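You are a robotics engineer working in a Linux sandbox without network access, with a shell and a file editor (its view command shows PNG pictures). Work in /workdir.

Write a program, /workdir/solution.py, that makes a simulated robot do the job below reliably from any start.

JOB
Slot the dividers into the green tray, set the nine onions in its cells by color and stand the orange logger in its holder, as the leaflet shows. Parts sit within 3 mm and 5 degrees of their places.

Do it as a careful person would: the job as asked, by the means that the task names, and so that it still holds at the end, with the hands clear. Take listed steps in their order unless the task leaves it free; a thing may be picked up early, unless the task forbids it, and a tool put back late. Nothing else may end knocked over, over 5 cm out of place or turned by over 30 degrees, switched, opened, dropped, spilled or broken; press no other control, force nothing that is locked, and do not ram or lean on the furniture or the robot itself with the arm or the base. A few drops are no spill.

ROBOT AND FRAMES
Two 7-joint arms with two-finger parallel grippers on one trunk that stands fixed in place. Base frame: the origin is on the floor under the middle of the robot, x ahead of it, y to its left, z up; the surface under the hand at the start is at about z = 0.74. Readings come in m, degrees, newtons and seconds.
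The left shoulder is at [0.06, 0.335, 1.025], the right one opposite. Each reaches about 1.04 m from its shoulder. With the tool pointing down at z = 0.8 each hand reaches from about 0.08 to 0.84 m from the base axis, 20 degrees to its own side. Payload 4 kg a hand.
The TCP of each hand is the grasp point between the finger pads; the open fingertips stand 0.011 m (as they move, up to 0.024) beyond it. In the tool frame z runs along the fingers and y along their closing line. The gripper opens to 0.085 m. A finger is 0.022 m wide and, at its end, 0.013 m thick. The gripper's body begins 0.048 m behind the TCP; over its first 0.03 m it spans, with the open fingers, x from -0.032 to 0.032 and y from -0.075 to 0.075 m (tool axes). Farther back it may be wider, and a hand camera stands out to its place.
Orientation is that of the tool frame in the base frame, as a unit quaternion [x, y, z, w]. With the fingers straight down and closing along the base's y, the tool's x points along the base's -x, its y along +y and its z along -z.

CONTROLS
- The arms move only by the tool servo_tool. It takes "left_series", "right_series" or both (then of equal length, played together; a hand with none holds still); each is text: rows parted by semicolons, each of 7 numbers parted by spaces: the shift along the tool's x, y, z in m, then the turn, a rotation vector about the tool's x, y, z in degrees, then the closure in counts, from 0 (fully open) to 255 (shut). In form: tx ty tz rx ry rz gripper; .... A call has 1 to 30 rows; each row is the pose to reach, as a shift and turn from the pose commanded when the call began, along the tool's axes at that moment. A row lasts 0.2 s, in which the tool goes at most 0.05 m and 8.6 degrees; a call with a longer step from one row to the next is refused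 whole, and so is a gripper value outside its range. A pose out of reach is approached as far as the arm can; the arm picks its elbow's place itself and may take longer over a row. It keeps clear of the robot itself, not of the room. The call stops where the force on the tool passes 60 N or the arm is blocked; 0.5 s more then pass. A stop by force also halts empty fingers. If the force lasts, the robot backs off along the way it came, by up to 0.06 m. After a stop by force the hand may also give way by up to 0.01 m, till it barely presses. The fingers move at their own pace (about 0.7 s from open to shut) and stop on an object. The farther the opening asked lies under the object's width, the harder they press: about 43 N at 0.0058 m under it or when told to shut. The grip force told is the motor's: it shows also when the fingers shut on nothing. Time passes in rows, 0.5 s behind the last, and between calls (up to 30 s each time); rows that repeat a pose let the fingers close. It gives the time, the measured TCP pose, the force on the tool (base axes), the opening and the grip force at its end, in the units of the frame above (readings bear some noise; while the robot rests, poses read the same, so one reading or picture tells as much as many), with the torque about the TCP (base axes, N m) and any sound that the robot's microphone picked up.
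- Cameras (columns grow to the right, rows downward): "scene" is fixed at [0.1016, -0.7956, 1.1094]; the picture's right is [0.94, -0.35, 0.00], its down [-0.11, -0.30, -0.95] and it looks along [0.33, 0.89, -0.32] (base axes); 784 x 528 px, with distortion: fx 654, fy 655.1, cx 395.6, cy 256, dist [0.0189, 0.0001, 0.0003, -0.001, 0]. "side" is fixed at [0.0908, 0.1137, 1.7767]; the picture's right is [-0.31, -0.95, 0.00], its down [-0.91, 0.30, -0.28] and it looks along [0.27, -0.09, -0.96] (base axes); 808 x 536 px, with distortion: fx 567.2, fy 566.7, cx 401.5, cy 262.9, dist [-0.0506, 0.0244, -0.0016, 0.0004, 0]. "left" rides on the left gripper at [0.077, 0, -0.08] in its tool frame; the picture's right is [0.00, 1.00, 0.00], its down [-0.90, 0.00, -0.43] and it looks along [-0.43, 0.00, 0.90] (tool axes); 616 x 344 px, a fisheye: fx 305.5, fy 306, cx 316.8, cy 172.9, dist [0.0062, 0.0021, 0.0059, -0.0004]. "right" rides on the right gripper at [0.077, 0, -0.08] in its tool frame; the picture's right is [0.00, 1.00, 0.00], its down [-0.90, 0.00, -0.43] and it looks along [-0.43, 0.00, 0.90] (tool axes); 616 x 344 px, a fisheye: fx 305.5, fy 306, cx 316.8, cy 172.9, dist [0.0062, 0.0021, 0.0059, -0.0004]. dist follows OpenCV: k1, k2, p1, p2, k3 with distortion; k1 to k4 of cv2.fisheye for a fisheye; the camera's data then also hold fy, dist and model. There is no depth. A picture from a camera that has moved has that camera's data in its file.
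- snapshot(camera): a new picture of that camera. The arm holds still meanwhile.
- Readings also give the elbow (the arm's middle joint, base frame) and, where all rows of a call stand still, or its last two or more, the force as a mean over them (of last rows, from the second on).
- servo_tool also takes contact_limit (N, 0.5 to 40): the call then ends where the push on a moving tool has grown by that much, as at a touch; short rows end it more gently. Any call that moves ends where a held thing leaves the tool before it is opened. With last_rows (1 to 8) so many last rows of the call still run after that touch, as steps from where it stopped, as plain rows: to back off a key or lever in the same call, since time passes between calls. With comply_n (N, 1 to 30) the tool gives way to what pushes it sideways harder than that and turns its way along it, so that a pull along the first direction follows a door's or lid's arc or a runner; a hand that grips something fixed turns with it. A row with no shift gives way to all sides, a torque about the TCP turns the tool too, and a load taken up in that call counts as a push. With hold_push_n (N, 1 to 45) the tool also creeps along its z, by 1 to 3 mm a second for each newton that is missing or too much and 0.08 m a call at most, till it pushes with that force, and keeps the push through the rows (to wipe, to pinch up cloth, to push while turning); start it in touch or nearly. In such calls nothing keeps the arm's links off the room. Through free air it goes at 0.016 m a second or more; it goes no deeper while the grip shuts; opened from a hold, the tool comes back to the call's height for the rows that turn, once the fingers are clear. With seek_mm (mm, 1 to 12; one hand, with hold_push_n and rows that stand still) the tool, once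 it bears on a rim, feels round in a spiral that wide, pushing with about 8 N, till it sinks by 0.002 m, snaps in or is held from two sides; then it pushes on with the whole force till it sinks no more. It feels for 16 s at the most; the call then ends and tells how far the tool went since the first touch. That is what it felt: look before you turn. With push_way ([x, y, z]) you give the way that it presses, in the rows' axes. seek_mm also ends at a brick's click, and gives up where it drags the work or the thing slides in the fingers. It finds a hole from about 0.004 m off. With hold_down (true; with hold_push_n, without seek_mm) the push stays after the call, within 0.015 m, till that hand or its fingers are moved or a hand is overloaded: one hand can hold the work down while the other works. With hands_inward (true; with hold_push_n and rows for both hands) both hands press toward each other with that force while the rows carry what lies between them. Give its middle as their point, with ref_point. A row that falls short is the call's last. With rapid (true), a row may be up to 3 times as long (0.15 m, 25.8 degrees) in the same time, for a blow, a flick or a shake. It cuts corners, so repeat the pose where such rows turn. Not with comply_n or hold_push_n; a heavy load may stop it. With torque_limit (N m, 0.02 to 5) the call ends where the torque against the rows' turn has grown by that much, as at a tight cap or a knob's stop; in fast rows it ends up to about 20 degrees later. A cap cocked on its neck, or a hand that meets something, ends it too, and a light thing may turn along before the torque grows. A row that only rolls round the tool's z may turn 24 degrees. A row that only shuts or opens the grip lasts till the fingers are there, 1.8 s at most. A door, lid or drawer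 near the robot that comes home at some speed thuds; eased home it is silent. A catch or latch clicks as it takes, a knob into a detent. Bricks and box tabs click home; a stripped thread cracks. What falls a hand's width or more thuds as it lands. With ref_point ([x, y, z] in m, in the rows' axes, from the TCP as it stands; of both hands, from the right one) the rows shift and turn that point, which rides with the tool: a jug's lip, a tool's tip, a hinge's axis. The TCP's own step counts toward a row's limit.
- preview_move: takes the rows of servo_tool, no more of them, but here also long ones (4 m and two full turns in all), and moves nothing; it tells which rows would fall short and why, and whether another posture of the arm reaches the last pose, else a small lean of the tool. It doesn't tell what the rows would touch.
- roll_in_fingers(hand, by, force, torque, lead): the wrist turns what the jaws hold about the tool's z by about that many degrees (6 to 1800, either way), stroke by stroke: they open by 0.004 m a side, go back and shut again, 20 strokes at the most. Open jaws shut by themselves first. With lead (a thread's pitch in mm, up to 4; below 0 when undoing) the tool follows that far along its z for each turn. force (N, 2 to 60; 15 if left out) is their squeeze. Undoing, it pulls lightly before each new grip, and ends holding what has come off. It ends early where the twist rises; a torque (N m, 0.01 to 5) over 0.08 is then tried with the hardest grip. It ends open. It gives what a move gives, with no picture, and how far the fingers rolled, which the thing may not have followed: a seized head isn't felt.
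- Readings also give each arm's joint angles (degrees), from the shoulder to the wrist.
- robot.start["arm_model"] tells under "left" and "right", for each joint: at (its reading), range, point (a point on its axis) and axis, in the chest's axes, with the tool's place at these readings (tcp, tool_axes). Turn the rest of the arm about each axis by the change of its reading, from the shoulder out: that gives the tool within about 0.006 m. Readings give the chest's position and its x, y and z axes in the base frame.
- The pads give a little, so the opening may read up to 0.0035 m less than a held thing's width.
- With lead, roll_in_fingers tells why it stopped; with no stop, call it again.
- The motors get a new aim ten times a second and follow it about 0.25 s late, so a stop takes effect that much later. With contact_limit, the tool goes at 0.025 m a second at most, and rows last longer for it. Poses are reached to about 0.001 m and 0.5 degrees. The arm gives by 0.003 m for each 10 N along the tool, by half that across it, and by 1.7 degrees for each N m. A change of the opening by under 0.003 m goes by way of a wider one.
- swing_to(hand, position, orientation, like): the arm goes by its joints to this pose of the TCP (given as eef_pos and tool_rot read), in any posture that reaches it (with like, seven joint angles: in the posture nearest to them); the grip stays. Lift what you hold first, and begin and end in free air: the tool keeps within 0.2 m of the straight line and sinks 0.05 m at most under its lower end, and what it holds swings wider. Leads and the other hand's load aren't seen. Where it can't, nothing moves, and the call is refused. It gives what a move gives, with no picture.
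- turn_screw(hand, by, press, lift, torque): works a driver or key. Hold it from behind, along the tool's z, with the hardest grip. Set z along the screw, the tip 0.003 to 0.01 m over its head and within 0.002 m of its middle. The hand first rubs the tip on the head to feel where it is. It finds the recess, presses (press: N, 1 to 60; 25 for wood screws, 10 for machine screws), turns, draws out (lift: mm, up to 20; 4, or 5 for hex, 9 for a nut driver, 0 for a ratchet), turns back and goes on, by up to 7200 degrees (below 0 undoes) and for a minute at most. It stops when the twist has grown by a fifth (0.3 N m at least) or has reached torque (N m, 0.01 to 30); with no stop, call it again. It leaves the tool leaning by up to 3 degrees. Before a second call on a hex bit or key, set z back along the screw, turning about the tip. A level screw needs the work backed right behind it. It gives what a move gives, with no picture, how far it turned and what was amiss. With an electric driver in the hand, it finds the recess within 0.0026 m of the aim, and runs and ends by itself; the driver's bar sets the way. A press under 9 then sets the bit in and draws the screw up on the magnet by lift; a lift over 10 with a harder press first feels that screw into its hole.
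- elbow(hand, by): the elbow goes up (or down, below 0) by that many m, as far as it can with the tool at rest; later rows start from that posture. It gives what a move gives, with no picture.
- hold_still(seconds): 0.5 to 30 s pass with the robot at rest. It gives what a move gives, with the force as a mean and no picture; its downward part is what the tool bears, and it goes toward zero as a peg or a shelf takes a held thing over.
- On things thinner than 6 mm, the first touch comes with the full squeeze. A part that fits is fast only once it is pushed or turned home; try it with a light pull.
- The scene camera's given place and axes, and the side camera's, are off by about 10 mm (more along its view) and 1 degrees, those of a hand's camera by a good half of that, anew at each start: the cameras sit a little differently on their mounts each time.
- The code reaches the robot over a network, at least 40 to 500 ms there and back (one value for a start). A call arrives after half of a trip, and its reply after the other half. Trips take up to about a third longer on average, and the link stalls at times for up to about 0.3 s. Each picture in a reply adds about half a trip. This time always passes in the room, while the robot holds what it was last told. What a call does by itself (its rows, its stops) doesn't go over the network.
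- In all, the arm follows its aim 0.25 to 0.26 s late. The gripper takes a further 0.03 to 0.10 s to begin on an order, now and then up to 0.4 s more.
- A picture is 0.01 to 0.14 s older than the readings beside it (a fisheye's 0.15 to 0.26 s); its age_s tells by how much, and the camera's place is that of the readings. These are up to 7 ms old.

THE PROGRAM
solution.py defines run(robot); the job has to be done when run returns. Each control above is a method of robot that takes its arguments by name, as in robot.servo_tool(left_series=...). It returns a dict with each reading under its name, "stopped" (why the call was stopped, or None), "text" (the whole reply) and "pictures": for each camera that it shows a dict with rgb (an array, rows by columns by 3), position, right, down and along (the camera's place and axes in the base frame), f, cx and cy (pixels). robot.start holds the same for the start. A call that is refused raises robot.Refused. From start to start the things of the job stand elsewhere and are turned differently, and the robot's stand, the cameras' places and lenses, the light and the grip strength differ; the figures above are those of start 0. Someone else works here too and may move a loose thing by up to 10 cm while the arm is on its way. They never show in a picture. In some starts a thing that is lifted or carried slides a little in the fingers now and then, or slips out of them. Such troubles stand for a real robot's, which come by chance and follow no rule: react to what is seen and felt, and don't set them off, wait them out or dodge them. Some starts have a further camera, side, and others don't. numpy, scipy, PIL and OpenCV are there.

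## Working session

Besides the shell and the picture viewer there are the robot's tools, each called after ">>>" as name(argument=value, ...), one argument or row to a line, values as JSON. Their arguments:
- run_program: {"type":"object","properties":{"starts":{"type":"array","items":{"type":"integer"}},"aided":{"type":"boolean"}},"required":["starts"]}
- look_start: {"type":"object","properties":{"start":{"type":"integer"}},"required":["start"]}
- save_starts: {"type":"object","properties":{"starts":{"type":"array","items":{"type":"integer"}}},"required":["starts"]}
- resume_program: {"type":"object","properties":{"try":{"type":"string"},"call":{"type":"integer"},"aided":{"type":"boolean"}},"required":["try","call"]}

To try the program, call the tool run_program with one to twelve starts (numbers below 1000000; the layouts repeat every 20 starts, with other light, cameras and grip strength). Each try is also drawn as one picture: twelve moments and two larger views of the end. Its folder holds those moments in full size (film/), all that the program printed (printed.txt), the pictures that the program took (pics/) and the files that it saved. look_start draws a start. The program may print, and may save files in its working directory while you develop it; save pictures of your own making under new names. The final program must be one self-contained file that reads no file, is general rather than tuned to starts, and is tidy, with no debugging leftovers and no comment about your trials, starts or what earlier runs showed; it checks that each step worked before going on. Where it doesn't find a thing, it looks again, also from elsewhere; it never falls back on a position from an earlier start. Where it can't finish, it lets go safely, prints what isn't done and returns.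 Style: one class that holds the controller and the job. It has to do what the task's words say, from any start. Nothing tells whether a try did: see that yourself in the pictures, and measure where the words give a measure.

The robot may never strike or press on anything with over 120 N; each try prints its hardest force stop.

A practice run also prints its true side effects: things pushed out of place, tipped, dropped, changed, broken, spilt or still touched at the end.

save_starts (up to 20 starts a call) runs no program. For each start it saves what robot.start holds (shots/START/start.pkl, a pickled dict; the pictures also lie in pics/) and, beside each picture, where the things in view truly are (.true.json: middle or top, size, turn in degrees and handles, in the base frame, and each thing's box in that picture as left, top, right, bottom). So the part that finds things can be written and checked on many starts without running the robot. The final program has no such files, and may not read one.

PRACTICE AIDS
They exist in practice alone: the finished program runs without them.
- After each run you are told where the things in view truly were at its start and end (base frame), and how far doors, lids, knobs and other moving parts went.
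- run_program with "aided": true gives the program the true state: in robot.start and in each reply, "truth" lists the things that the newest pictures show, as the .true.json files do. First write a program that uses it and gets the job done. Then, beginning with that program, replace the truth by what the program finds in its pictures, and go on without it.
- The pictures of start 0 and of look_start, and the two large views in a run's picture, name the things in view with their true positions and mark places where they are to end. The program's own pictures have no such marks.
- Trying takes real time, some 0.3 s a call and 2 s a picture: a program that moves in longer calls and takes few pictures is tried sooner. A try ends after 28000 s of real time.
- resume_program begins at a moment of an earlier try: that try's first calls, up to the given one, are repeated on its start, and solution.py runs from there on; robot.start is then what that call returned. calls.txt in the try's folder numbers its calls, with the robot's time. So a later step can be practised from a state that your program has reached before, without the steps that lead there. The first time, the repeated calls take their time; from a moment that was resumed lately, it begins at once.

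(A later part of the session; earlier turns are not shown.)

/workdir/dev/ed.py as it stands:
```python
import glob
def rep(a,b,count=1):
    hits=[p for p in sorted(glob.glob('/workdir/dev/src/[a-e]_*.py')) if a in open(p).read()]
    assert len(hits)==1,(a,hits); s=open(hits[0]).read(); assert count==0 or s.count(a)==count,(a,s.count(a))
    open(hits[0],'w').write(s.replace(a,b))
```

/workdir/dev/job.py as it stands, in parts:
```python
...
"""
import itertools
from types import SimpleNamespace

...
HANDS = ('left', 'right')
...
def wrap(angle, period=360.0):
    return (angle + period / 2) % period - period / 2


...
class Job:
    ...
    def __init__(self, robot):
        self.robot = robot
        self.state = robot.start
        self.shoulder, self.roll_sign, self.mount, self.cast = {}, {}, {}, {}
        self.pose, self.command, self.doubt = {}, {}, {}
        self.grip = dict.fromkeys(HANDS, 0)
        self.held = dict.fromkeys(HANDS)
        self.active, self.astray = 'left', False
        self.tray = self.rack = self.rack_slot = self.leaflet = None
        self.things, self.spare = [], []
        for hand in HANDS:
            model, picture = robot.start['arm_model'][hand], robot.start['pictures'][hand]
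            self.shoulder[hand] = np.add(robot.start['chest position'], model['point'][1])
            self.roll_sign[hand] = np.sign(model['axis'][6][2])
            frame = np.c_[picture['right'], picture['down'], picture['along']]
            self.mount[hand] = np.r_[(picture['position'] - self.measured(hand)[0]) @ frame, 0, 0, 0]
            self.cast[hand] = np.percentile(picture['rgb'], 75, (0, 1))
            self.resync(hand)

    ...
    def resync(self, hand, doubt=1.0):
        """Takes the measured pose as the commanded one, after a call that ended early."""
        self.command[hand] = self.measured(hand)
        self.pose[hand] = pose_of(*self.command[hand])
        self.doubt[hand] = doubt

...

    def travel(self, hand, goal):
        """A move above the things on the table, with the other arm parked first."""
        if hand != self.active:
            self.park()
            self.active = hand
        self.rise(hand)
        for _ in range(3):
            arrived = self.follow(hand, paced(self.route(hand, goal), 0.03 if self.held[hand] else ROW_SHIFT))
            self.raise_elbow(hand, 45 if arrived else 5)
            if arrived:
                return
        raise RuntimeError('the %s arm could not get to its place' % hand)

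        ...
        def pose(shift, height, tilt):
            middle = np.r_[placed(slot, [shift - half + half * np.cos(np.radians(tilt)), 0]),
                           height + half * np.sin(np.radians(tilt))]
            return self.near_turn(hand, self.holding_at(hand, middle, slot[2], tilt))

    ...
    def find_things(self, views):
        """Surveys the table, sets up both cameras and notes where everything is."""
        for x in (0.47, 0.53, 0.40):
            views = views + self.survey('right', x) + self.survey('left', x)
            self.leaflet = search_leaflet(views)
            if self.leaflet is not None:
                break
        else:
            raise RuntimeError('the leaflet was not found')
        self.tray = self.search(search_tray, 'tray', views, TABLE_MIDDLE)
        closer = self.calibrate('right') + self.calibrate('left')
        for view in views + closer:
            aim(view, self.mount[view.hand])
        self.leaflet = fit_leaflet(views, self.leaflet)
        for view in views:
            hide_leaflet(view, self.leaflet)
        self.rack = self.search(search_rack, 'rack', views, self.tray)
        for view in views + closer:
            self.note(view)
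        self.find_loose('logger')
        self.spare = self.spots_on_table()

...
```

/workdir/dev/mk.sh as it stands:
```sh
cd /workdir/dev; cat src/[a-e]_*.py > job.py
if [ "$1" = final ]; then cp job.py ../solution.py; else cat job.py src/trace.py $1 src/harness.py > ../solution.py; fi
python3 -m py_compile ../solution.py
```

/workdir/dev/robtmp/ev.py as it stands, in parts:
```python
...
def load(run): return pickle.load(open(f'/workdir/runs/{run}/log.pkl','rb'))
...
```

```bash
cd /workdir/dev; cat > t72.py <<'E'
import pickle,glob,numpy as np
A={'left':[],'right':[]}; N=[]
for p in sorted(glob.glob('/workdir/shots/*/start.pkl'),key=lambda p:int(p.split('/')[-2])):
    s=pickle.load(open(p,'rb')); N.append(int(p.split('/')[-2]))
    for h in A: A[h].append(np.r_[s[h+'_joint angles'],s[h+'_elbow'],s[h+'_eef_pos']])
np.set_printoptions(precision=2,suppress=True,linewidth=200)
for h in A:
    J=np.array(A[h]); print(h,len(J)); print(np.percentile(J,[0,5,50,95,100],axis=0))
    for n,j in zip(N,J):
        if j[1]<5 or abs(j[0])>90 or abs(j[2])>100 or j[5]<0: print(n,j)
E
python3 t72.py; grep -n "swing_to" /workdir/dev/*.py | head -5
```

```text
left 120
[[ -53.9    13.7   -94.8    68.6   -26.7    69.4  -160.2     0.16    0.22    1.31    0.42    0.04    0.98]
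 [ -31.25   17.6   -71.53   72.77    7.19   70.89  136.19    0.18    0.28    1.37    0.43    0.08    0.98]
 [  -4.3    28.3   -37.95   81.8    17.     78.6   143.65    0.24    0.35    1.4     0.5     0.18    1.03]
 [  21.54   36.65  -18.59   90.32   32.71   85.22  158.81    0.29    0.46    1.43    0.53    0.3     1.08]
 [  34.7    48.4    61.     92.     48.2    92.8   161.3     0.31    0.56    1.43    0.55    0.4     1.09]]
right 120
[[ -49.9   -38.3   -90.1    66.8   -35.     71.3  -156.      0.16   -0.55    1.3     0.42   -0.43    0.98]
 [ -43.92   17.89  -84.41   77.61  -21.54   72.9  -151.1     0.18   -0.51    1.36    0.43   -0.37    0.99]
 [ -17.3    31.5   -51.35   83.8    23.9    81.3   141.5     0.25   -0.4     1.39    0.49   -0.22    1.03]
 [  27.98   36.8    56.13   92.     36.51   88.72  146.75    0.29   -0.25    1.43    0.53   -0.12    1.08]
 [ 117.5    49.9    77.4    95.3    49.4    93.4   149.      0.31   -0.2     1.43    0.56   -0.09    1.09]]
138 [117.5  -38.3   77.4   95.3   37.3   93.4  139.2    0.19  -0.55   1.36   0.42  -0.34   1.07]
```

```bash
cd /workdir/dev; cat > e21.py <<'E'
from ed import *
rep('''    def travel(self, hand, goal):
''','''    def untwist(self, hand):
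        """Swings an arm whose first joint faces backwards, and so runs out of travel, into the plain posture."""
        first, second, third, *rest = self.state[hand + '_joint angles']
        if second < 0:
            with contextlib.suppress(self.robot.Refused):
                self.state = self.robot.swing_to(hand=hand, position=list(self.state[hand + '_eef_pos']),
                                                 orientation=list(self.state[hand + '_tool_rot']),
                                                 like=[wrap(first + 180), -second, wrap(third + 180), *rest])
                self.resync(hand)

    def travel(self, hand, goal):
''')
rep('''        for x in (0.47, 0.53, 0.40):
''','''        for hand in HANDS:
            self.untwist(hand)
        for x in (0.47, 0.53, 0.40):
''')
rep('import itertools\n','import contextlib\nimport itertools\n')
E
python3 e21.py; cat > x9.py <<'E'

def EXPERIMENT(j):
    for h in HANDS:
        if j.state[h + '_joint angles'][1] < 0:
            print(h, j.state[h + '_joint angles'], j.pose[h]); j.untwist(h); print(j.state[h + '_joint angles'], j.pose[h], j.state.get('stopped'), _OUT[-1][:200], j.state['text'][-200:])
E
sh mk.sh x9.py
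```

```text
(no output)
```

>>> run_program(
  starts=[1105,138,706],
)

```text
start 1105: the program ran to its end; ended at 9 s after 1 calls; force stops 0; side effects: none; picture: runs/039_start1105/film.png
truly, at the start (base frame, m): trial tray middle [0.355, 0.16, 0.758], turned -87.0 degrees; white divider middle [0.347, 0.425, 0.766], turned -15.0 degrees; blue divider middle [0.366, 0.495, 0.766], turned -15.0 degrees; white divider middle [0.337, 0.39, 0.766], turned -15.0 degrees; blue divider middle [0.356, 0.46, 0.766], turned -15.0 degrees; humidity logger middle [0.517, 0.303, 0.769], turned -17.0 degrees; small white onion middle [0.39, -0.137, 0.761], turned -139.0 degrees; small brown onion middle [0.459, -0.283, 0.762], turned -126.0 degrees; small red onion middle [0.269, -0.075, 0.761], turned 150.0 degrees; small brown onion middle [0.452, -0.041, 0.762], turned 4.0 degrees; small red onion middle [0.285, -0.338, 0.761], turned 90.0 degrees; small white onion middle [0.548, -0.144, 0.761], turned 127.0 degrees; small red onion middle [0.359, -0.28, 0.761], turned -7.0 degrees; small white onion middle [0.357, -0.042, 0.761], turned -83.0 degrees; small brown onion middle [0.301, -0.208, 0.762], turned 74.0 degrees; leaflet middle [0.732, 0.26, 0.873], turned -101.0 degrees
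truly, at the end (base frame, m): trial tray middle [0.355, 0.16, 0.758], turned -87.0 degrees; white divider middle [0.347, 0.425, 0.766], turned -15.0 degrees; blue divider middle [0.366, 0.495, 0.766], turned -15.0 degrees; white divider middle [0.337, 0.39, 0.766], turned -15.0 degrees; blue divider middle [0.356, 0.46, 0.766], turned -15.0 degrees; humidity logger middle [0.517, 0.303, 0.769], turned -17.0 degrees; small white onion middle [0.39, -0.137, 0.761], turned -139.0 degrees; small brown onion middle [0.459, -0.283, 0.762], turned -126.0 degrees; small red onion middle [0.269, -0.075, 0.761], turned 150.0 degrees; small brown onion middle [0.452, -0.041, 0.762], turned 4.0 degrees; small red onion middle [0.285, -0.338, 0.761], turned 90.0 degrees; small white onion middle [0.548, -0.144, 0.761], turned 127.0 degrees; small red onion middle [0.359, -0.28, 0.761], turned -7.0 degrees; small white onion middle [0.357, -0.042, 0.761], turned -83.0 degrees; small brown onion middle [0.301, -0.208, 0.762], turned 74.0 degrees; leaflet middle [0.732, 0.26, 0.873], turned -101.0 degrees
left [132.8, -44.9, 79.0, 90.6, 44.4, 97.3, 128.9] [0.4584 0.2918 1.0621 0.     0.    ]
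[-42.5, 44.3, -97.0, 87.5, 44.5, 96.9, 129.5] [ 0.4584  0.2917  1.0617 -0.3438 -0.001 ] None #1 l swing_to t9 [0.4584, 0.2917, 1.0617] F [-0.7, 0.0, 0.5] M [0.01, 0.01, 0.02] gap 0.0853 J [-42  44 -97  88  44  97 130]  joint angles: [-0.1, 32.5, -38.9, 73.9, 20.0, 80.3, 142.3]
right_elbow: [0.283, -0.3372, 1.3838]
chest position: [-0.0002, -0.0, 1.0247]
chest axes: [[1.0, 0.0, 0.0], [0.0, 1.0, 0.0], [0.0, 0.0, 1.0]]
calls 2 secs 6 fails []

start 138: the program ran to its end; ended at 9 s after 1 calls; force stops 0; side effects: none; picture: runs/039_start138/film.png
truly, at the start (base frame, m): trial tray middle [0.418, 0.05, 0.758], turned 172.0 degrees; white divider middle [0.377, 0.281, 0.766], turned 19.0 degrees; blue divider middle [0.354, 0.349, 0.766], turned 19.0 degrees; white divider middle [0.388, 0.247, 0.766], turned 19.0 degrees; blue divider middle [0.365, 0.315, 0.766], turned 19.0 degrees; humidity logger middle [0.543, 0.287, 0.769], turned -103.0 degrees; small white onion middle [0.37, -0.278, 0.761], turned -120.0 degrees; small brown onion middle [0.594, -0.314, 0.762], turned -76.0 degrees; small red onion middle [0.287, -0.193, 0.761], turned 139.0 degrees; small brown onion middle [0.544, -0.167, 0.762], turned -12.0 degrees; small red onion middle [0.259, -0.397, 0.761], turned 161.0 degrees; small white onion middle [0.517, -0.268, 0.761], turned 143.0 degrees; small red onion middle [0.39, -0.358, 0.761], turned 163.0 degrees; small white onion middle [0.41, -0.156, 0.761], turned 157.0 degrees; small brown onion middle [0.279, -0.278, 0.762], turned -122.0 degrees; leaflet middle [0.708, 0.17, 0.873], turned -85.0 degrees
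truly, at the end (base frame, m): trial tray middle [0.418, 0.05, 0.758], turned 172.0 degrees; white divider middle [0.377, 0.281, 0.766], turned 19.0 degrees; blue divider middle [0.354, 0.349, 0.766], turned 19.0 degrees; white divider middle [0.388, 0.247, 0.766], turned 19.0 degrees; blue divider middle [0.365, 0.315, 0.766], turned 19.0 degrees; humidity logger middle [0.543, 0.287, 0.769], turned -103.0 degrees; small white onion middle [0.37, -0.278, 0.761], turned -120.0 degrees; small brown onion middle [0.594, -0.314, 0.762], turned -76.0 degrees; small red onion middle [0.287, -0.193, 0.761], turned 139.0 degrees; small brown onion middle [0.544, -0.167, 0.762], turned -12.0 degrees; small red onion middle [0.259, -0.397, 0.761], turned 161.0 degrees; small white onion middle [0.517, -0.268, 0.761], turned 143.0 degrees; small red onion middle [0.39, -0.358, 0.761], turned 163.0 degrees; small white onion middle [0.41, -0.156, 0.761], turned 157.0 degrees; small brown onion middle [0.279, -0.278, 0.762], turned -122.0 degrees; leaflet middle [0.708, 0.17, 0.873], turned -85.0 degrees
right [117.5, -38.3, 77.4, 95.3, 37.3, 93.4, 139.2] [ 0.4218 -0.3434  1.0727 -0.1146  0.1146]
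[-57.2, 38.1, -98.1, 92.0, 37.6, 93.5, 139.5] [ 0.4219 -0.3431  1.0727 -0.0001 -0.1146] None #1 r swing_to t9 [0.4219, -0.3431, 1.0727] F [-0.6, 0.3, 0.3] M [0.02, -0.01, 0.02] gap 0.0852 J [-57  38 -98  92  38  94 140]  oint angles: [-57.2, 38.1, -98.1, 92.0, 37.6, 93.5, 139.5]
right_elbow: [0.1901, -0.5524, 1.3596]
chest position: [-0.0, 0.0001, 1.0247]
chest axes: [[1.0, 0.0, 0.0], [0.0, 1.0, 0.0], [0.0, 0.0, 1.0]]
calls 2 secs 6 fails []

start 706: the program ran to its end; ended at 9 s after 1 calls; force stops 0; side effects: none; picture: runs/039_start706/film.png
truly, at the start (base frame, m): trial tray middle [0.365, 0.18, 0.758], turned -87.0 degrees; white divider middle [0.42, 0.439, 0.766], turned 8.0 degrees; blue divider middle [0.411, 0.51, 0.766], turned 8.0 degrees; white divider middle [0.425, 0.403, 0.766], turned 8.0 degrees; blue divider middle [0.415, 0.475, 0.766], turned 8.0 degrees; humidity logger middle [0.553, 0.277, 0.769], turned -110.0 degrees; small white onion middle [0.393, -0.129, 0.761], turned -15.0 degrees; small brown onion middle [0.498, -0.188, 0.762], turned -122.0 degrees; small red onion middle [0.259, -0.013, 0.761], turned 148.0 degrees; small brown onion middle [0.575, 0.077, 0.762], turned 51.0 degrees; small red onion middle [0.264, -0.276, 0.761], turned -19.0 degrees; small white onion middle [0.528, -0.015, 0.761], turned -178.0 degrees; small red onion middle [0.431, -0.27, 0.761], turned 27.0 degrees; small white onion middle [0.426, -0.039, 0.761], turned 149.0 degrees; small brown onion middle [0.298, -0.101, 0.762], turned 24.0 degrees; wooden comb stand middle [0.418, 0.457, 0.75], turned -82.0 degrees
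truly, at the end (base frame, m): trial tray middle [0.365, 0.18, 0.758], turned -87.0 degrees; white divider middle [0.42, 0.439, 0.766], turned 8.0 degrees; blue divider middle [0.411, 0.51, 0.766], turned 8.0 degrees; white divider middle [0.425, 0.403, 0.766], turned 8.0 degrees; blue divider middle [0.415, 0.475, 0.766], turned 8.0 degrees; humidity logger middle [0.553, 0.277, 0.769], turned -110.0 degrees; small white onion middle [0.393, -0.129, 0.761], turned -15.0 degrees; small brown onion middle [0.498, -0.188, 0.762], turned -122.0 degrees; small red onion middle [0.259, -0.013, 0.761], turned 148.0 degrees; small brown onion middle [0.575, 0.077, 0.762], turned 51.0 degrees; small red onion middle [0.264, -0.276, 0.761], turned -19.0 degrees; small white onion middle [0.528, -0.015, 0.761], turned -178.0 degrees; small red onion middle [0.431, -0.27, 0.761], turned 27.0 degrees; small white onion middle [0.426, -0.039, 0.761], turned 149.0 degrees; small brown onion middle [0.298, -0.101, 0.762], turned 24.0 degrees; wooden comb stand middle [0.418, 0.457, 0.75], turned -82.0 degrees
left [132.1, -47.4, 79.9, 95.9, 46.6, 93.4, 126.7] [0.4564 0.2949 1.0277 0.     0.    ]
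[-43.7, 46.4, -96.0, 92.9, 46.3, 92.4, 127.4] [0.4561 0.2953 1.0275 0.1147 0.1147] None #1 l swing_to t9 [0.4561, 0.2953, 1.0275] F [-0.3, 0.3, 0.3] M [0.0, -0.02, -0.01] gap 0.0851 J [-44  46 -96  93  46  92 127]  t_joint angles: [8.5, 22.8, -32.1, 82.2, 12.1, 78.5, 139.0]
right_elbow: [0.2172, -0.312, 1.412]
chest position: [-0.0001, -0.0, 1.0248]
chest axes: [[1.0, 0.0, 0.0], [0.0, 1.0, 0.0], [0.0, 0.0, 1.0]]
calls 2 secs 6 fails []
```

```bash
cd /workdir/dev; sh mk.sh final; awk 'length>120' job.py; python3 unused.py; cp job.py job_v6.py; rm -rf src_v6; cp -r src src_v6; cmp job.py ../solution.py && echo same; wc -l job.py; cat chk.py; ls
```

```text
unused method __init__
unused global run
same
1596 job.py
"""end errors from typed true end positions (mm): tray x y yaw | dividers w b w b | logger | onions w b r b r w r w b"""
from job import *
import sys
names=['white','blue','white','blue','logger']+[c+' onion' for c in 'white brown red brown red white red white brown'.split()]
for line in open(sys.argv[1]):
    v=np.array(line.split(),float); n=int(v[0]); t=v[1:4]*[1e-3,1e-3,1]; P=v[4:].reshape(-1,2)/1e3; assert len(P)==14,n
    tray=np.r_[t[:2]+turned([-0.016,0.0115],t[2]),t[2]]
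    G=[(c,np.array(s[:2])) for c,s in SLOTS]+[(c,np.array(s)) for c,s in SEATS]
    idx=[min((k for k,g in enumerate(G) if g[0]==nm),key=lambda k:distance(placed(tray,G[k][1]),p)) for nm,p in zip(names,P)]
    assert len(set(idx))==14,n
    L=np.array([G[k][1] for k in idx])
    # the tray's frame from its given middle and turn, the four dividers and the logger
    fit=least_squares(lambda q:np.r_[(placed(q,L[:5])-P[:5]).ravel(),placed(q,[0.016,-0.0115])-t[:2],(q[2]-t[2])*0.001],tray,x_scale=[1e-3,1e-3,1]).x
    e=1e3*distance(placed(fit,L),P); print(n,'div',e[:4].round(1),'logger',e[4].round(1),'onions',e[5:].round(1),'max',e.max().round(1))
base.py
chk.py
col.py
e1.py
e10.py
e11.py
e12.py
e13.py
e14.py
e15.py
e16.py
e17.py
e18.py
e19.py
e2.py
e20.py
e21.py
e3.py
e4.py
e5.py
e6.py
e7.py
e8.py
e9.py
ed.py
end21.txt
end22.txt
ev.py
ev2.py
ex.pkl
ex2.pkl
fin.py
fit1.py
fit2.py
fit3.py
geo.py
job.py
job_v3.py
job_v4.py
job_v4c.py
job_v5.py
job_v6.py
ld.py
lf.py
m1.py
m2.py
m3.py
m4.py
md.pkl
md2.pkl
md3.pkl
mk.sh
mont.py
nt.py
o1.txt
o2.txt
off.py
onions.pkl
rob.py
robtmp
src
src_v1
src_v2
src_v3
src_v4
src_v4b
src_v4c
src_v5
src_v6
t1.py
t10.py
t11.py
t12.py
t13.py
t14.py
t15.py
t16.py
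t17.py
t18.py
t19.py
t2.py
t20.py
t21.py
t22.py
t23.py
t24.py
t25.py
t26.py
t27.py
t28.py
t29.py
t3.py
t30.py
t31.py
t32.py
t33.py
t34.py
t35.py
t36.py
t37.py
t38.py
t39.py
t4.py
t40.py
t41.py
t42.py
t43.py
t44.py
t45.py
t46.py
t47.py
t48.py
t49.py
t5.py
t50.py
t51.py
t52.py
t53.py
t54.py
t55.py
t56.py
t57.py
t58.py
t59.py
t6.py
t60.py
t61.py
t62.py
t63.py
t64.py
t65.py
t66.py
t67.py
t68.py
t69.py
t7.py
t70.py
t71.py
t72.py
t8.py
t9.py
tl.py
tr.py
unused.py
x1.py
x2.py
x3.py
x4.py
x5.py
x6.py
x7.py
x8.py
x9.py
x_eef_R.pkl
x_eef_chroma.pkl
x_given_R.pkl
x_given_chroma.pkl
x_mix_R.pkl
x_mix_chroma.pkl
```

>>> run_program(
  starts=[1105,1252,1273,1294,1315,1336,1357,1378,1399],
)

```text
start 1105: the program ran to its end; ended at 843 s after 406 calls; force stops 0; side effects: none; picture: runs/040_start1105/film.png
truly, at the start (base frame, m): trial tray middle [0.355, 0.16, 0.758], turned -87.0 degrees; white divider middle [0.347, 0.425, 0.766], turned -15.0 degrees; blue divider middle [0.366, 0.495, 0.766], turned -15.0 degrees; white divider middle [0.337, 0.39, 0.766], turned -15.0 degrees; blue divider middle [0.356, 0.46, 0.766], turned -15.0 degrees; humidity logger middle [0.517, 0.303, 0.769], turned -17.0 degrees; small white onion middle [0.39, -0.137, 0.761], turned -139.0 degrees; small brown onion middle [0.459, -0.283, 0.762], turned -126.0 degrees; small red onion middle [0.269, -0.075, 0.761], turned 150.0 degrees; small brown onion middle [0.452, -0.041, 0.762], turned 4.0 degrees; small red onion middle [0.285, -0.338, 0.761], turned 90.0 degrees; small white onion middle [0.548, -0.144, 0.761], turned 127.0 degrees; small red onion middle [0.359, -0.28, 0.761], turned -7.0 degrees; small white onion middle [0.357, -0.042, 0.761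], turned -83.0 degrees; small brown onion middle [0.301, -0.208, 0.762], turned 74.0 degrees; leaflet middle [0.732, 0.26, 0.873], turned -101.0 degrees
truly, at the end (base frame, m): trial tray middle [0.358, 0.156, 0.758], turned -87.0 degrees; white divider middle [0.331, 0.17, 0.761], turned -87.0 degrees; blue divider middle [0.37, 0.132, 0.761], turned 3.0 degrees; white divider middle [0.405, 0.174, 0.761], turned -87.0 degrees; blue divider middle [0.366, 0.212, 0.761], turned 3.0 degrees; humidity logger middle [0.454, 0.039, 0.774], turned -66.0 degrees; small white onion middle [0.442, 0.176, 0.766], turned -127.0 degrees; small brown onion middle [0.295, 0.167, 0.767], turned -92.0 degrees; small red onion middle [0.368, 0.171, 0.766], turned 172.0 degrees; small brown onion middle [0.447, 0.097, 0.767], turned 6.0 degrees; small red onion middle [0.438, 0.255, 0.766], turned 122.0 degrees; small white onion middle [0.291, 0.248, 0.766], turned 151.0 degrees; small red onion middle [0.299, 0.089, 0.766], turned 15.0 degrees; small white onion middle [0.371, 0.093, 0.766], turned -71.0 degrees; small brown onion middle [0.364, 0.252, 0.767], turned 106.0 degrees; brown mailer left inner wall middle [0.363, -0.556, 0.741], turned to 0.0 degrees (shut 90.0, open 0.0)
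truly, parts that move: brown mailer left inner wall turns from 90 (shut) to 0 (open) degrees: 0 at the start, 0 to 0 on the way, 0 at the end

start 1252: the program ran to its end; ended at 830 s after 401 calls; force stops 0; side effects: none; picture: runs/040_start1252/film.png
truly, at the start (base frame, m): trial tray middle [0.45, 0.041, 0.758], turned -88.0 degrees; white divider middle [0.473, 0.293, 0.766], turned 7.0 degrees; blue divider middle [0.464, 0.365, 0.766], turned 7.0 degrees; white divider middle [0.477, 0.257, 0.766], turned 7.0 degrees; blue divider middle [0.469, 0.329, 0.766], turned 7.0 degrees; humidity logger middle [0.651, 0.166, 0.769], turned 119.0 degrees; small white onion middle [0.426, -0.265, 0.761], turned 3.0 degrees; small brown onion middle [0.609, -0.229, 0.762], turned -98.0 degrees; small red onion middle [0.31, -0.156, 0.761], turned -42.0 degrees; small brown onion middle [0.557, -0.147, 0.762], turned -4.0 degrees; small red onion middle [0.495, -0.469, 0.761], turned -75.0 degrees; small white onion middle [0.516, -0.304, 0.761], turned 166.0 degrees; small red onion middle [0.436, -0.353, 0.761], turned -25.0 degrees; small white onion middle [0.404, -0.19, 0.761], turned 151.0 degrees; small brown onion middle [0.348, -0.271, 0.762], turned 65.0 degrees; wooden comb stand middle [0.471, 0.311, 0.75], turned -83.0 degrees
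truly, at the end (base frame, m): trial tray middle [0.454, 0.037, 0.758], turned -88.0 degrees; white divider middle [0.428, 0.051, 0.761], turned -88.0 degrees; blue divider middle [0.466, 0.013, 0.761], turned 2.0 degrees; white divider middle [0.502, 0.054, 0.761], turned -88.0 degrees; blue divider middle [0.464, 0.093, 0.761], turned 2.0 degrees; humidity logger middle [0.549, -0.082, 0.774], turned 29.0 degrees; small white onion middle [0.539, 0.056, 0.766], turned 26.0 degrees; small brown onion middle [0.462, 0.132, 0.767], turned -95.0 degrees; small red onion middle [0.466, 0.053, 0.766], turned -39.0 degrees; small brown onion middle [0.542, -0.024, 0.767], turned -3.0 degrees; small red onion middle [0.394, -0.031, 0.766], turned -12.0 degrees; small white onion middle [0.389, 0.129, 0.766], turned -151.0 degrees; small red onion middle [0.538, 0.136, 0.766], turned 18.0 degrees; small white onion middle [0.468, -0.028, 0.766], turned 173.0 degrees; small brown onion middle [0.391, 0.05, 0.767], turned 98.0 degrees; driver module middle [0.364, 0.571, 0.764], turned -90.0 degrees
truly, parts that move: brown mailer left inner wall turns from 90 (shut) to 0 (open) degrees: 0 at the start, 0 to 0 on the way, 0 at the end

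start 1273: the program ran to its end; ended at 1129 s after 548 calls; force stops 0; side effects: none; picture: runs/040_start1273/film.png
truly, at the start (base frame, m): trial tray middle [0.461, 0.096, 0.758], turned -94.0 degrees; white divider middle [0.53, 0.356, 0.766], turned 3.0 degrees; blue divider middle [0.526, 0.427, 0.766], turned 3.0 degrees; white divider middle [0.532, 0.32, 0.766], turned 3.0 degrees; blue divider middle [0.528, 0.391, 0.766], turned 3.0 degrees; humidity logger middle [0.77, 0.325, 0.769], turned -180.0 degrees; small white onion middle [0.405, -0.192, 0.761], turned 68.0 degrees; small brown onion middle [0.521, -0.279, 0.762], turned -108.0 degrees; small red onion middle [0.325, -0.146, 0.761], turned 150.0 degrees; small brown onion middle [0.558, -0.124, 0.762], turned -4.0 degrees; small red onion middle [0.31, -0.311, 0.761], turned 99.0 degrees; small white onion middle [0.534, -0.205, 0.761], turned -108.0 degrees; small red onion middle [0.412, -0.273, 0.761], turned -169.0 degrees; small white onion middle [0.409, -0.099, 0.761], turned 132.0 degrees; small brown onion middle [0.324, -0.231, 0.762], turned 64.0 degrees; wooden comb stand middle [0.529, 0.374, 0.75], turned -87.0 degrees
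truly, at the end (base frame, m): trial tray middle [0.463, 0.092, 0.758], turned -95.0 degrees; white divider middle [0.512, 0.104, 0.761], turned -95.0 degrees; blue divider middle [0.472, 0.067, 0.761], turned -5.0 degrees; white divider middle [0.438, 0.11, 0.761], turned -95.0 degrees; blue divider middle [0.478, 0.147, 0.761], turned -5.0 degrees; humidity logger middle [0.542, -0.036, 0.774], turned 10.0 degrees; small white onion middle [0.548, 0.1, 0.766], turned 74.0 degrees; small brown onion middle [0.543, 0.021, 0.767], turned -102.0 degrees; small red onion middle [0.395, 0.034, 0.766], turned 48.0 degrees; small brown onion middle [0.481, 0.187, 0.767], turned -8.0 degrees; small red onion middle [0.556, 0.18, 0.766], turned 123.0 degrees; small white onion middle [0.408, 0.194, 0.766], turned -116.0 degrees; small red onion middle [0.473, 0.106, 0.766], turned -141.0 degrees; small white onion middle [0.468, 0.028, 0.766], turned 136.0 degrees; small brown onion middle [0.401, 0.113, 0.767], turned 80.0 degrees; driver module middle [0.364, 0.621, 0.764], turned -90.0 degrees
truly, parts that move: brown mailer left inner wall turns from 90 (shut) to 0 (open) degrees: 0 at the start, 0 to 0 on the way, 0 at the end
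A step failed: the blue divider slipped out of the fingers.
A step failed: the right hand did not get hold of the divider.
A step failed: the red onion is off its place.

start 1294: the program ran to its end; ended at 796 s after 402 calls; force stops 0; side effects: none; picture: runs/040_start1294/film.png
truly, at the start (base frame, m): trial tray middle [0.41, 0.088, 0.758], turned 79.0 degrees; white divider middle [0.42, 0.369, 0.766], turned -21.0 degrees; blue divider middle [0.445, 0.437, 0.766], turned -21.0 degrees; white divider middle [0.407, 0.336, 0.766], turned -21.0 degrees; blue divider middle [0.432, 0.403, 0.766], turned -21.0 degrees; humidity logger middle [0.627, 0.257, 0.769], turned 131.0 degrees; small white onion middle [0.414, -0.192, 0.761], turned -98.0 degrees; small brown onion middle [0.476, -0.302, 0.762], turned -70.0 degrees; small red onion middle [0.32, -0.117, 0.761], turned 132.0 degrees; small brown onion middle [0.525, -0.123, 0.762], turned 12.0 degrees; small red onion middle [0.358, -0.285, 0.761], turned 60.0 degrees; small white onion middle [0.501, -0.203, 0.761], turned 162.0 degrees; small red onion middle [0.337, -0.398, 0.761], turned -125.0 degrees; small white onion middle [0.438, -0.119, 0.761], turned 137.0 degrees; small brown onion middle [0.341, -0.204, 0.762], turned -80.0 degrees; leaflet middle [0.67, -0.02, 0.873], turned -90.0 degrees
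truly, at the end (base frame, m): trial tray middle [0.411, 0.084, 0.758], turned 80.0 degrees; white divider middle [0.361, 0.078, 0.761], turned -101.0 degrees; blue divider middle [0.404, 0.11, 0.761], turned -10.0 degrees; white divider middle [0.434, 0.064, 0.761], turned -100.0 degrees; blue divider middle [0.39, 0.031, 0.761], turned -11.0 degrees; humidity logger middle [0.345, 0.221, 0.774], turned 1.0 degrees; small white onion middle [0.411, 0.149, 0.766], turned -29.0 degrees; small brown onion middle [0.47, 0.058, 0.767], turned -30.0 degrees; small red onion middle [0.484, 0.136, 0.766], turned 122.0 degrees; small brown onion middle [0.339, 0.163, 0.767], turned 110.0 degrees; small red onion middle [0.31, 0.006, 0.766], turned 69.0 degrees; small white onion middle [0.325, 0.085, 0.766], turned 160.0 degrees; small red onion middle [0.398, 0.072, 0.766], turned -85.0 degrees; small white onion middle [0.456, -0.022, 0.766], turned 138.0 degrees; small brown onion middle [0.383, -0.009, 0.767], turned -69.0 degrees; driver module middle [0.364, 0.621, 0.764], turned -90.0 degrees
truly, parts that move: brown mailer left inner wall turns from 90 (shut) to 0 (open) degrees: 0 at the start, 0 to 0 on the way, 0 at the end

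start 1315: the program ran to its end; ended at 821 s after 403 calls; force stops 0; side effects: none; picture: runs/040_start1315/film.png
truly, at the start (base frame, m): trial tray middle [0.442, 0.135, 0.758], turned 171.0 degrees; white divider middle [0.454, 0.39, 0.766], turned -3.0 degrees; blue divider middle [0.458, 0.461, 0.766], turned -3.0 degrees; white divider middle [0.452, 0.354, 0.766], turned -3.0 degrees; blue divider middle [0.456, 0.426, 0.766], turned -3.0 degrees; humidity logger middle [0.677, 0.467, 0.769], turned -82.0 degrees; small white onion middle [0.451, -0.164, 0.761], turned -7.0 degrees; small brown onion middle [0.524, -0.277, 0.762], turned -104.0 degrees; small red onion middle [0.356, -0.081, 0.761], turned 11.0 degrees; small brown onion middle [0.61, -0.06, 0.762], turned 7.0 degrees; small red onion middle [0.485, -0.373, 0.761], turned -10.0 degrees; small white onion middle [0.541, -0.145, 0.761], turned 25.0 degrees; small red onion middle [0.437, -0.295, 0.761], turned -42.0 degrees; small white onion middle [0.461, -0.048, 0.761], turned 86.0 degrees; small brown onion middle [0.295, -0.202, 0.762], turned -139.0 degrees; wooden comb stand middle [0.455, 0.408, 0.75], turned -93.0 degrees
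truly, at the end (base frame, m): trial tray middle [0.445, 0.129, 0.758], turned 171.0 degrees; white divider middle [0.464, 0.152, 0.761], turned -10.0 degrees; blue divider middle [0.419, 0.123, 0.761], turned -99.0 degrees; white divider middle [0.452, 0.079, 0.761], turned -10.0 degrees; blue divider middle [0.498, 0.109, 0.761], turned -99.0 degrees; humidity logger middle [0.31, 0.06, 0.774], turned 148.0 degrees; small white onion middle [0.378, 0.128, 0.766], turned -15.0 degrees; small brown onion middle [0.537, 0.102, 0.767], turned -75.0 degrees; small red onion middle [0.526, 0.029, 0.766], turned 2.0 degrees; small brown onion middle [0.367, 0.056, 0.767], turned -12.0 degrees; small red onion middle [0.46, 0.116, 0.766], turned 40.0 degrees; small white onion middle [0.548, 0.173, 0.766], turned 6.0 degrees; small red onion middle [0.393, 0.202, 0.766], turned -13.0 degrees; small white onion middle [0.445, 0.042, 0.766], turned 98.0 degrees; small brown onion middle [0.47, 0.188, 0.767], turned -128.0 degrees; driver module middle [0.364, 0.671, 0.764], turned -90.0 degrees
truly, parts that move: brown mailer left inner wall turns from 90 (shut) to 0 (open) degrees: 0 at the start, 0 to 0 on the way, 0 at the end
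A step failed: the white onion is off its place.

start 1336: the program ran to its end; ended at 801 s after 403 calls; force stops 0; side effects: none; picture: runs/040_start1336/film.png
truly, at the start (base frame, m): trial tray middle [0.504, 0.124, 0.758], turned -1.0 degrees; white divider middle [0.452, 0.355, 0.766], turned -13.0 degrees; blue divider middle [0.468, 0.425, 0.766], turned -13.0 degrees; white divider middle [0.444, 0.32, 0.766], turned -13.0 degrees; blue divider middle [0.46, 0.39, 0.766], turned -13.0 degrees; humidity logger middle [0.598, 0.311, 0.769], turned -174.0 degrees; small white onion middle [0.461, -0.154, 0.761], turned -177.0 degrees; small brown onion middle [0.528, -0.319, 0.762], turned -88.0 degrees; small red onion middle [0.36, -0.053, 0.761], turned 141.0 degrees; small brown onion middle [0.565, -0.118, 0.762], turned 4.0 degrees; small red onion middle [0.336, -0.285, 0.761], turned 92.0 degrees; small white onion middle [0.539, -0.197, 0.761], turned -124.0 degrees; small red onion middle [0.449, -0.31, 0.761], turned 51.0 degrees; small white onion middle [0.529, -0.051, 0.761], turned 1.0 degrees; small brown onion middle [0.36, -0.202, 0.762], turned 50.0 degrees; wooden comb stand middle [0.456, 0.373, 0.75], turned -103.0 degrees
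truly, at the end (base frame, m): trial tray middle [0.505, 0.121, 0.758], turned 0.0 degrees; white divider middle [0.489, 0.095, 0.761], turned 0.0 degrees; blue divider middle [0.53, 0.132, 0.761], turned -90.0 degrees; white divider middle [0.49, 0.169, 0.761], turned 0.0 degrees; blue divider middle [0.449, 0.132, 0.765], turned -90.0 degrees; humidity logger middle [0.627, 0.211, 0.774], turned 167.0 degrees; small white onion middle [0.49, 0.206, 0.766], turned -175.0 degrees; small brown onion middle [0.411, 0.133, 0.767], turned -39.0 degrees; small red onion middle [0.489, 0.131, 0.766], turned 142.0 degrees; small brown onion middle [0.571, 0.207, 0.767], turned -5.0 degrees; small red onion middle [0.57, 0.057, 0.766], turned 130.0 degrees; small white onion middle [0.409, 0.058, 0.766], turned -95.0 degrees; small red onion middle [0.409, 0.207, 0.766], turned 100.0 degrees; small white onion middle [0.57, 0.131, 0.766], turned -9.0 degrees; small brown onion middle [0.488, 0.058, 0.767], turned 80.0 degrees; driver module middle [0.364, 0.621, 0.764], turned -90.0 degrees
truly, parts that move: brown mailer left inner wall turns from 90 (shut) to 0 (open) degrees: 0 at the start, 0 to 0 on the way, 0 at the end

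start 1357: the program ran to its end; ended at 909 s after 433 calls; force stops 0; side effects: none; picture: runs/040_start1357/film.png
truly, at the start (base frame, m): trial tray middle [0.45, 0.075, 0.758], turned -91.0 degrees; white divider middle [0.484, 0.305, 0.766], turned 6.0 degrees; blue divider middle [0.476, 0.376, 0.766], turned 6.0 degrees; white divider middle [0.488, 0.269, 0.766], turned 6.0 degrees; blue divider middle [0.48, 0.34, 0.766], turned 6.0 degrees; humidity logger middle [0.627, 0.196, 0.769], turned -143.0 degrees; small white onion middle [0.474, -0.236, 0.761], turned -122.0 degrees; small brown onion middle [0.564, -0.295, 0.762], turned -104.0 degrees; small red onion middle [0.383, -0.118, 0.761], turned 157.0 degrees; small brown onion middle [0.589, -0.116, 0.762], turned -13.0 degrees; small red onion middle [0.367, -0.298, 0.761], turned -99.0 degrees; small white onion middle [0.642, -0.21, 0.761], turned 172.0 degrees; small red onion middle [0.447, -0.374, 0.761], turned -83.0 degrees; small white onion middle [0.509, -0.112, 0.761], turned 157.0 degrees; small brown onion middle [0.381, -0.208, 0.762], turned -55.0 degrees; wooden comb stand middle [0.482, 0.323, 0.75], turned -84.0 degrees
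truly, at the end (base frame, m): trial tray middle [0.452, 0.071, 0.758], turned -92.0 degrees; white divider middle [0.427, 0.087, 0.761], turned -92.0 degrees; blue divider middle [0.463, 0.046, 0.761], turned -2.0 degrees; white divider middle [0.501, 0.085, 0.761], turned -91.0 degrees; blue divider middle [0.465, 0.126, 0.761], turned -2.0 degrees; humidity logger middle [0.539, -0.053, 0.774], turned 138.0 degrees; small white onion middle [0.537, 0.084, 0.766], turned -92.0 degrees; small brown onion middle [0.389, 0.088, 0.767], turned -64.0 degrees; small red onion middle [0.54, 0.164, 0.766], turned 164.0 degrees; small brown onion middle [0.466, 0.167, 0.767], turned -14.0 degrees; small red onion middle [0.464, 0.087, 0.766], turned -69.0 degrees; small white onion middle [0.462, 0.006, 0.766], turned 121.0 degrees; small red onion middle [0.388, 0.009, 0.766], turned -33.0 degrees; small white onion middle [0.393, 0.168, 0.766], turned 167.0 degrees; small brown onion middle [0.536, 0.004, 0.767], turned -37.0 degrees; driver module middle [0.414, 0.621, 0.764], turned -90.0 degrees
truly, parts that move: brown mailer left inner wall turns from 90 (shut) to 0 (open) degrees: 0 at the start, 0 to 0 on the way, 0 at the end

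start 1378: the program ran to its end; ended at 998 s after 496 calls; force stops 0; side effects: none; picture: runs/040_start1378/film.png
truly, at the start (base frame, m): trial tray middle [0.418, 0.05, 0.758], turned 172.0 degrees; white divider middle [0.377, 0.281, 0.766], turned 19.0 degrees; blue divider middle [0.354, 0.349, 0.766], turned 19.0 degrees; white divider middle [0.388, 0.247, 0.766], turned 19.0 degrees; blue divider middle [0.365, 0.315, 0.766], turned 19.0 degrees; humidity logger middle [0.543, 0.287, 0.769], turned -103.0 degrees; small white onion middle [0.37, -0.278, 0.761], turned -120.0 degrees; small brown onion middle [0.594, -0.314, 0.762], turned -76.0 degrees; small red onion middle [0.287, -0.193, 0.761], turned 139.0 degrees; small brown onion middle [0.544, -0.167, 0.762], turned -12.0 degrees; small red onion middle [0.259, -0.397, 0.761], turned 161.0 degrees; small white onion middle [0.517, -0.268, 0.761], turned 143.0 degrees; small red onion middle [0.39, -0.358, 0.761], turned 163.0 degrees; small white onion middle [0.41, -0.156, 0.761], turned 157.0 degrees; small brown onion middle [0.279, -0.278, 0.762], turned -122.0 degrees; leaflet middle [0.708, 0.17, 0.873], turned -85.0 degrees
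truly, at the end (base frame, m): trial tray middle [0.421, 0.045, 0.758], turned 172.0 degrees; white divider middle [0.44, 0.069, 0.761], turned -8.0 degrees; blue divider middle [0.395, 0.037, 0.761], turned -98.0 degrees; white divider middle [0.43, -0.005, 0.761], turned -8.0 degrees; blue divider middle [0.475, 0.026, 0.761], turned -98.0 degrees; humidity logger middle [0.288, -0.028, 0.774], turned -103.0 degrees; small white onion middle [0.425, -0.042, 0.766], turned -116.0 degrees; small brown onion middle [0.446, 0.105, 0.767], turned -35.0 degrees; small red onion middle [0.503, -0.053, 0.766], turned 153.0 degrees; small brown onion middle [0.347, -0.031, 0.767], turned -19.0 degrees; small red onion middle [0.365, 0.116, 0.766], turned 176.0 degrees; small white onion middle [0.524, 0.094, 0.766], turned 9.0 degrees; small red onion middle [0.436, 0.03, 0.766], turned -156.0 degrees; small white onion middle [0.355, 0.043, 0.766], turned 150.0 degrees; small brown onion middle [0.515, 0.021, 0.767], turned -109.0 degrees; air nozzle middle [0.369, 0.571, 0.763], turned 180.0 degrees
truly, parts that move: brown mailer left inner wall turns from 90 (shut) to 0 (open) degrees: 0 at the start, 0 to 0 on the way, 0 at the end
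A step failed: the white onion is off its place.
A step failed: the white onion is off its place.

start 1399: the program ran to its end; ended at 932 s after 408 calls; force stops 0; side effects: none; picture: runs/040_start1399/film.png
truly, at the start (base frame, m): trial tray middle [0.521, 0.001, 0.758], turned -94.0 degrees; white divider middle [0.472, 0.227, 0.766], turned -6.0 degrees; blue divider middle [0.479, 0.299, 0.766], turned -6.0 degrees; white divider middle [0.468, 0.191, 0.766], turned -6.0 degrees; blue divider middle [0.476, 0.263, 0.766], turned -6.0 degrees; humidity logger middle [0.639, 0.264, 0.769], turned 74.0 degrees; small white onion middle [0.499, -0.368, 0.761], turned 19.0 degrees; small brown onion middle [0.615, -0.416, 0.762], turned -109.0 degrees; small red onion middle [0.38, -0.21, 0.761], turned 22.0 degrees; small brown onion middle [0.581, -0.212, 0.762], turned 22.0 degrees; small red onion middle [0.393, -0.47, 0.761], turned 41.0 degrees; small white onion middle [0.649, -0.304, 0.761], turned 162.0 degrees; small red onion middle [0.548, -0.503, 0.761], turned 120.0 degrees; small white onion middle [0.459, -0.216, 0.761], turned 133.0 degrees; small brown onion middle [0.39, -0.322, 0.762], turned 47.0 degrees; wooden comb stand middle [0.474, 0.245, 0.75], turned -96.0 degrees
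truly, at the end (base frame, m): trial tray middle [0.524, -0.002, 0.758], turned -94.0 degrees; white divider middle [0.573, 0.009, 0.761], turned -94.0 degrees; blue divider middle [0.533, -0.028, 0.761], turned -4.0 degrees; white divider middle [0.5, 0.015, 0.761], turned -94.0 degrees; blue divider middle [0.539, 0.052, 0.761], turned -4.0 degrees; humidity logger middle [0.604, -0.131, 0.774], turned 34.0 degrees; small white onion middle [0.468, 0.097, 0.766], turned 56.0 degrees; small brown onion middle [0.541, 0.091, 0.767], turned -62.0 degrees; small red onion middle [0.616, 0.087, 0.766], turned 36.0 degrees; small brown onion middle [0.606, -0.073, 0.767], turned 28.0 degrees; small red onion middle [0.457, -0.062, 0.766], turned 97.0 degrees; small white onion middle [0.61, 0.007, 0.766], turned -82.0 degrees; small red onion middle [0.537, 0.011, 0.766], turned 176.0 degrees; small white onion middle [0.53, -0.068, 0.766], turned 138.0 degrees; small brown onion middle [0.462, 0.019, 0.767], turned 84.0 degrees; driver module middle [0.414, 0.567, 0.764], turned -90.0 degrees
truly, parts that move: brown mailer left inner wall turns from 90 (shut) to 0 (open) degrees: 0 at the start, 0 to 0 on the way, 0 at the end
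A step failed: the brown onion is off its place.
```

```bash
cd /workdir; cat runs/040_start1336/printed.txt; ls runs/040_start1336 runs/040_start1336/film; ls runs/040_start1336/pics | wc -l; sed -n 1,140p runs/040_start1336/calls.txt | cut -c1-150
```

```text
runs/040_start1336:
calls.txt
film
film.png
pics
printed.txt
solution.py

runs/040_start1336/film:
00_0s.png
01_28s.png
02_63s.png
03_121s.png
04_156s.png
05_195s.png
06_248s.png
07_309s.png
08_385s.png
09_539s.png
10_671s.png
11_801s.png
192
1 4.1 s servo_tool
2 7.7 s servo_tool
3 11.3 s servo_tool
4 11.4 s snapshot
5 13.9 s servo_tool
6 14.0 s snapshot
7 17.5 s servo_tool
8 17.6 s snapshot
9 20.8 s servo_tool
10 25.3 s servo_tool
11 25.4 s snapshot
12 28.0 s servo_tool
13 28.0 s snapshot
14 31.6 s servo_tool
15 31.6 s snapshot
16 41.0 s servo_tool
17 44.3 s servo_tool
18 47.3 s servo_tool
19 47.4 s snapshot
20 51.2 s servo_tool
21 51.4 s snapshot
22 53.3 s servo_tool
23 53.4 s snapshot
24 57.2 s servo_tool
25 57.3 s snapshot
26 62.9 s servo_tool
27 66.3 s servo_tool
28 66.4 s snapshot
29 70.2 s servo_tool
30 70.3 s snapshot
31 72.3 s servo_tool
32 72.4 s snapshot
33 76.2 s servo_tool
34 76.3 s snapshot
35 100.4 s servo_tool
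36 102.4 s servo_tool
37 102.5 s snapshot
38 104.4 s servo_tool
39 104.5 s snapshot
40 105.7 s servo_tool
41 108.9 s servo_tool
42 109.0 s snapshot
43 112.8 s servo_tool
44 112.8 s snapshot
45 114.9 s servo_tool
46 116.5 s servo_tool
47 118.3 s servo_tool
48 121.1 s servo_tool
49 122.3 s servo_tool
50 124.3 s servo_tool
51 126.3 s servo_tool
52 128.7 s servo_tool
53 128.8 s snapshot
54 131.1 s servo_tool
55 132.9 s servo_tool
56 138.9 s servo_tool
57 142.0 s servo_tool
58 143.2 s servo_tool
59 145.2 s servo_tool
60 146.8 s servo_tool
61 148.8 s servo_tool
62 152.4 s servo_tool
63 152.5 s snapshot
64 154.4 s servo_tool
65 154.5 s snapshot
66 155.7 s servo_tool
67 157.3 s servo_tool
68 157.4 s snapshot
69 159.7 s servo_tool
70 159.8 s snapshot
71 161.0 s servo_tool
72 164.2 s servo_tool
73 164.3 s snapshot
74 167.9 s servo_tool
75 168.0 s snapshot
76 170.1 s servo_tool
77 171.7 s servo_tool
78 173.5 s servo_tool
79 176.3 s servo_tool
80 177.7 s servo_tool
81 179.7 s servo_tool
82 181.7 s servo_tool
83 184.9 s servo_tool
84 185.0 s snapshot
85 187.3 s servo_tool
86 189.1 s servo_tool
87 195.1 s servo_tool
88 198.2 s servo_tool
89 199.4 s servo_tool
90 201.4 s servo_tool
91 203.0 s servo_tool
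92 205.0 s servo_tool
93 208.6 s servo_tool
94 208.7 s snapshot
95 211.0 s servo_tool
96 211.1 s snapshot
97 212.3 s servo_tool
98 215.9 s servo_tool
99 215.9 s snapshot
100 218.2 s servo_tool
101 218.3 s snapshot
102 219.6 s servo_tool
103 222.0 s servo_tool
104 222.0 s snapshot
105 226.2 s servo_tool
106 226.2 s snapshot
107 228.4 s servo_tool
108 230.0 s servo_tool
109 231.8 s servo_tool
110 234.6 s servo_tool
111 236.0 s servo_tool
112 238.0 s servo_tool
113 240.0 s servo_tool
114 243.4 s servo_tool
115 243.5 s snapshot
116 245.8 s servo_tool
117 247.6 s servo_tool
118 253.6 s servo_tool
119 256.7 s servo_tool
120 257.9 s servo_tool
121 259.9 s servo_tool
122 261.5 s servo_tool
123 263.5 s servo_tool
124 267.1 s servo_tool
125 267.2 s snapshot
126 269.5 s servo_tool
127 269.6 s snapshot
128 270.8 s servo_tool
129 272.8 s servo_tool
130 272.9 s snapshot
131 274.8 s servo_tool
132 274.9 s snapshot
133 276.1 s servo_tool
134 278.5 s servo_tool
135 278.6 s snapshot
136 282.5 s servo_tool
137 282.5 s snapshot
138 284.7 s servo_tool
139 286.1 s servo_tool
140 287.9 s servo_tool
```

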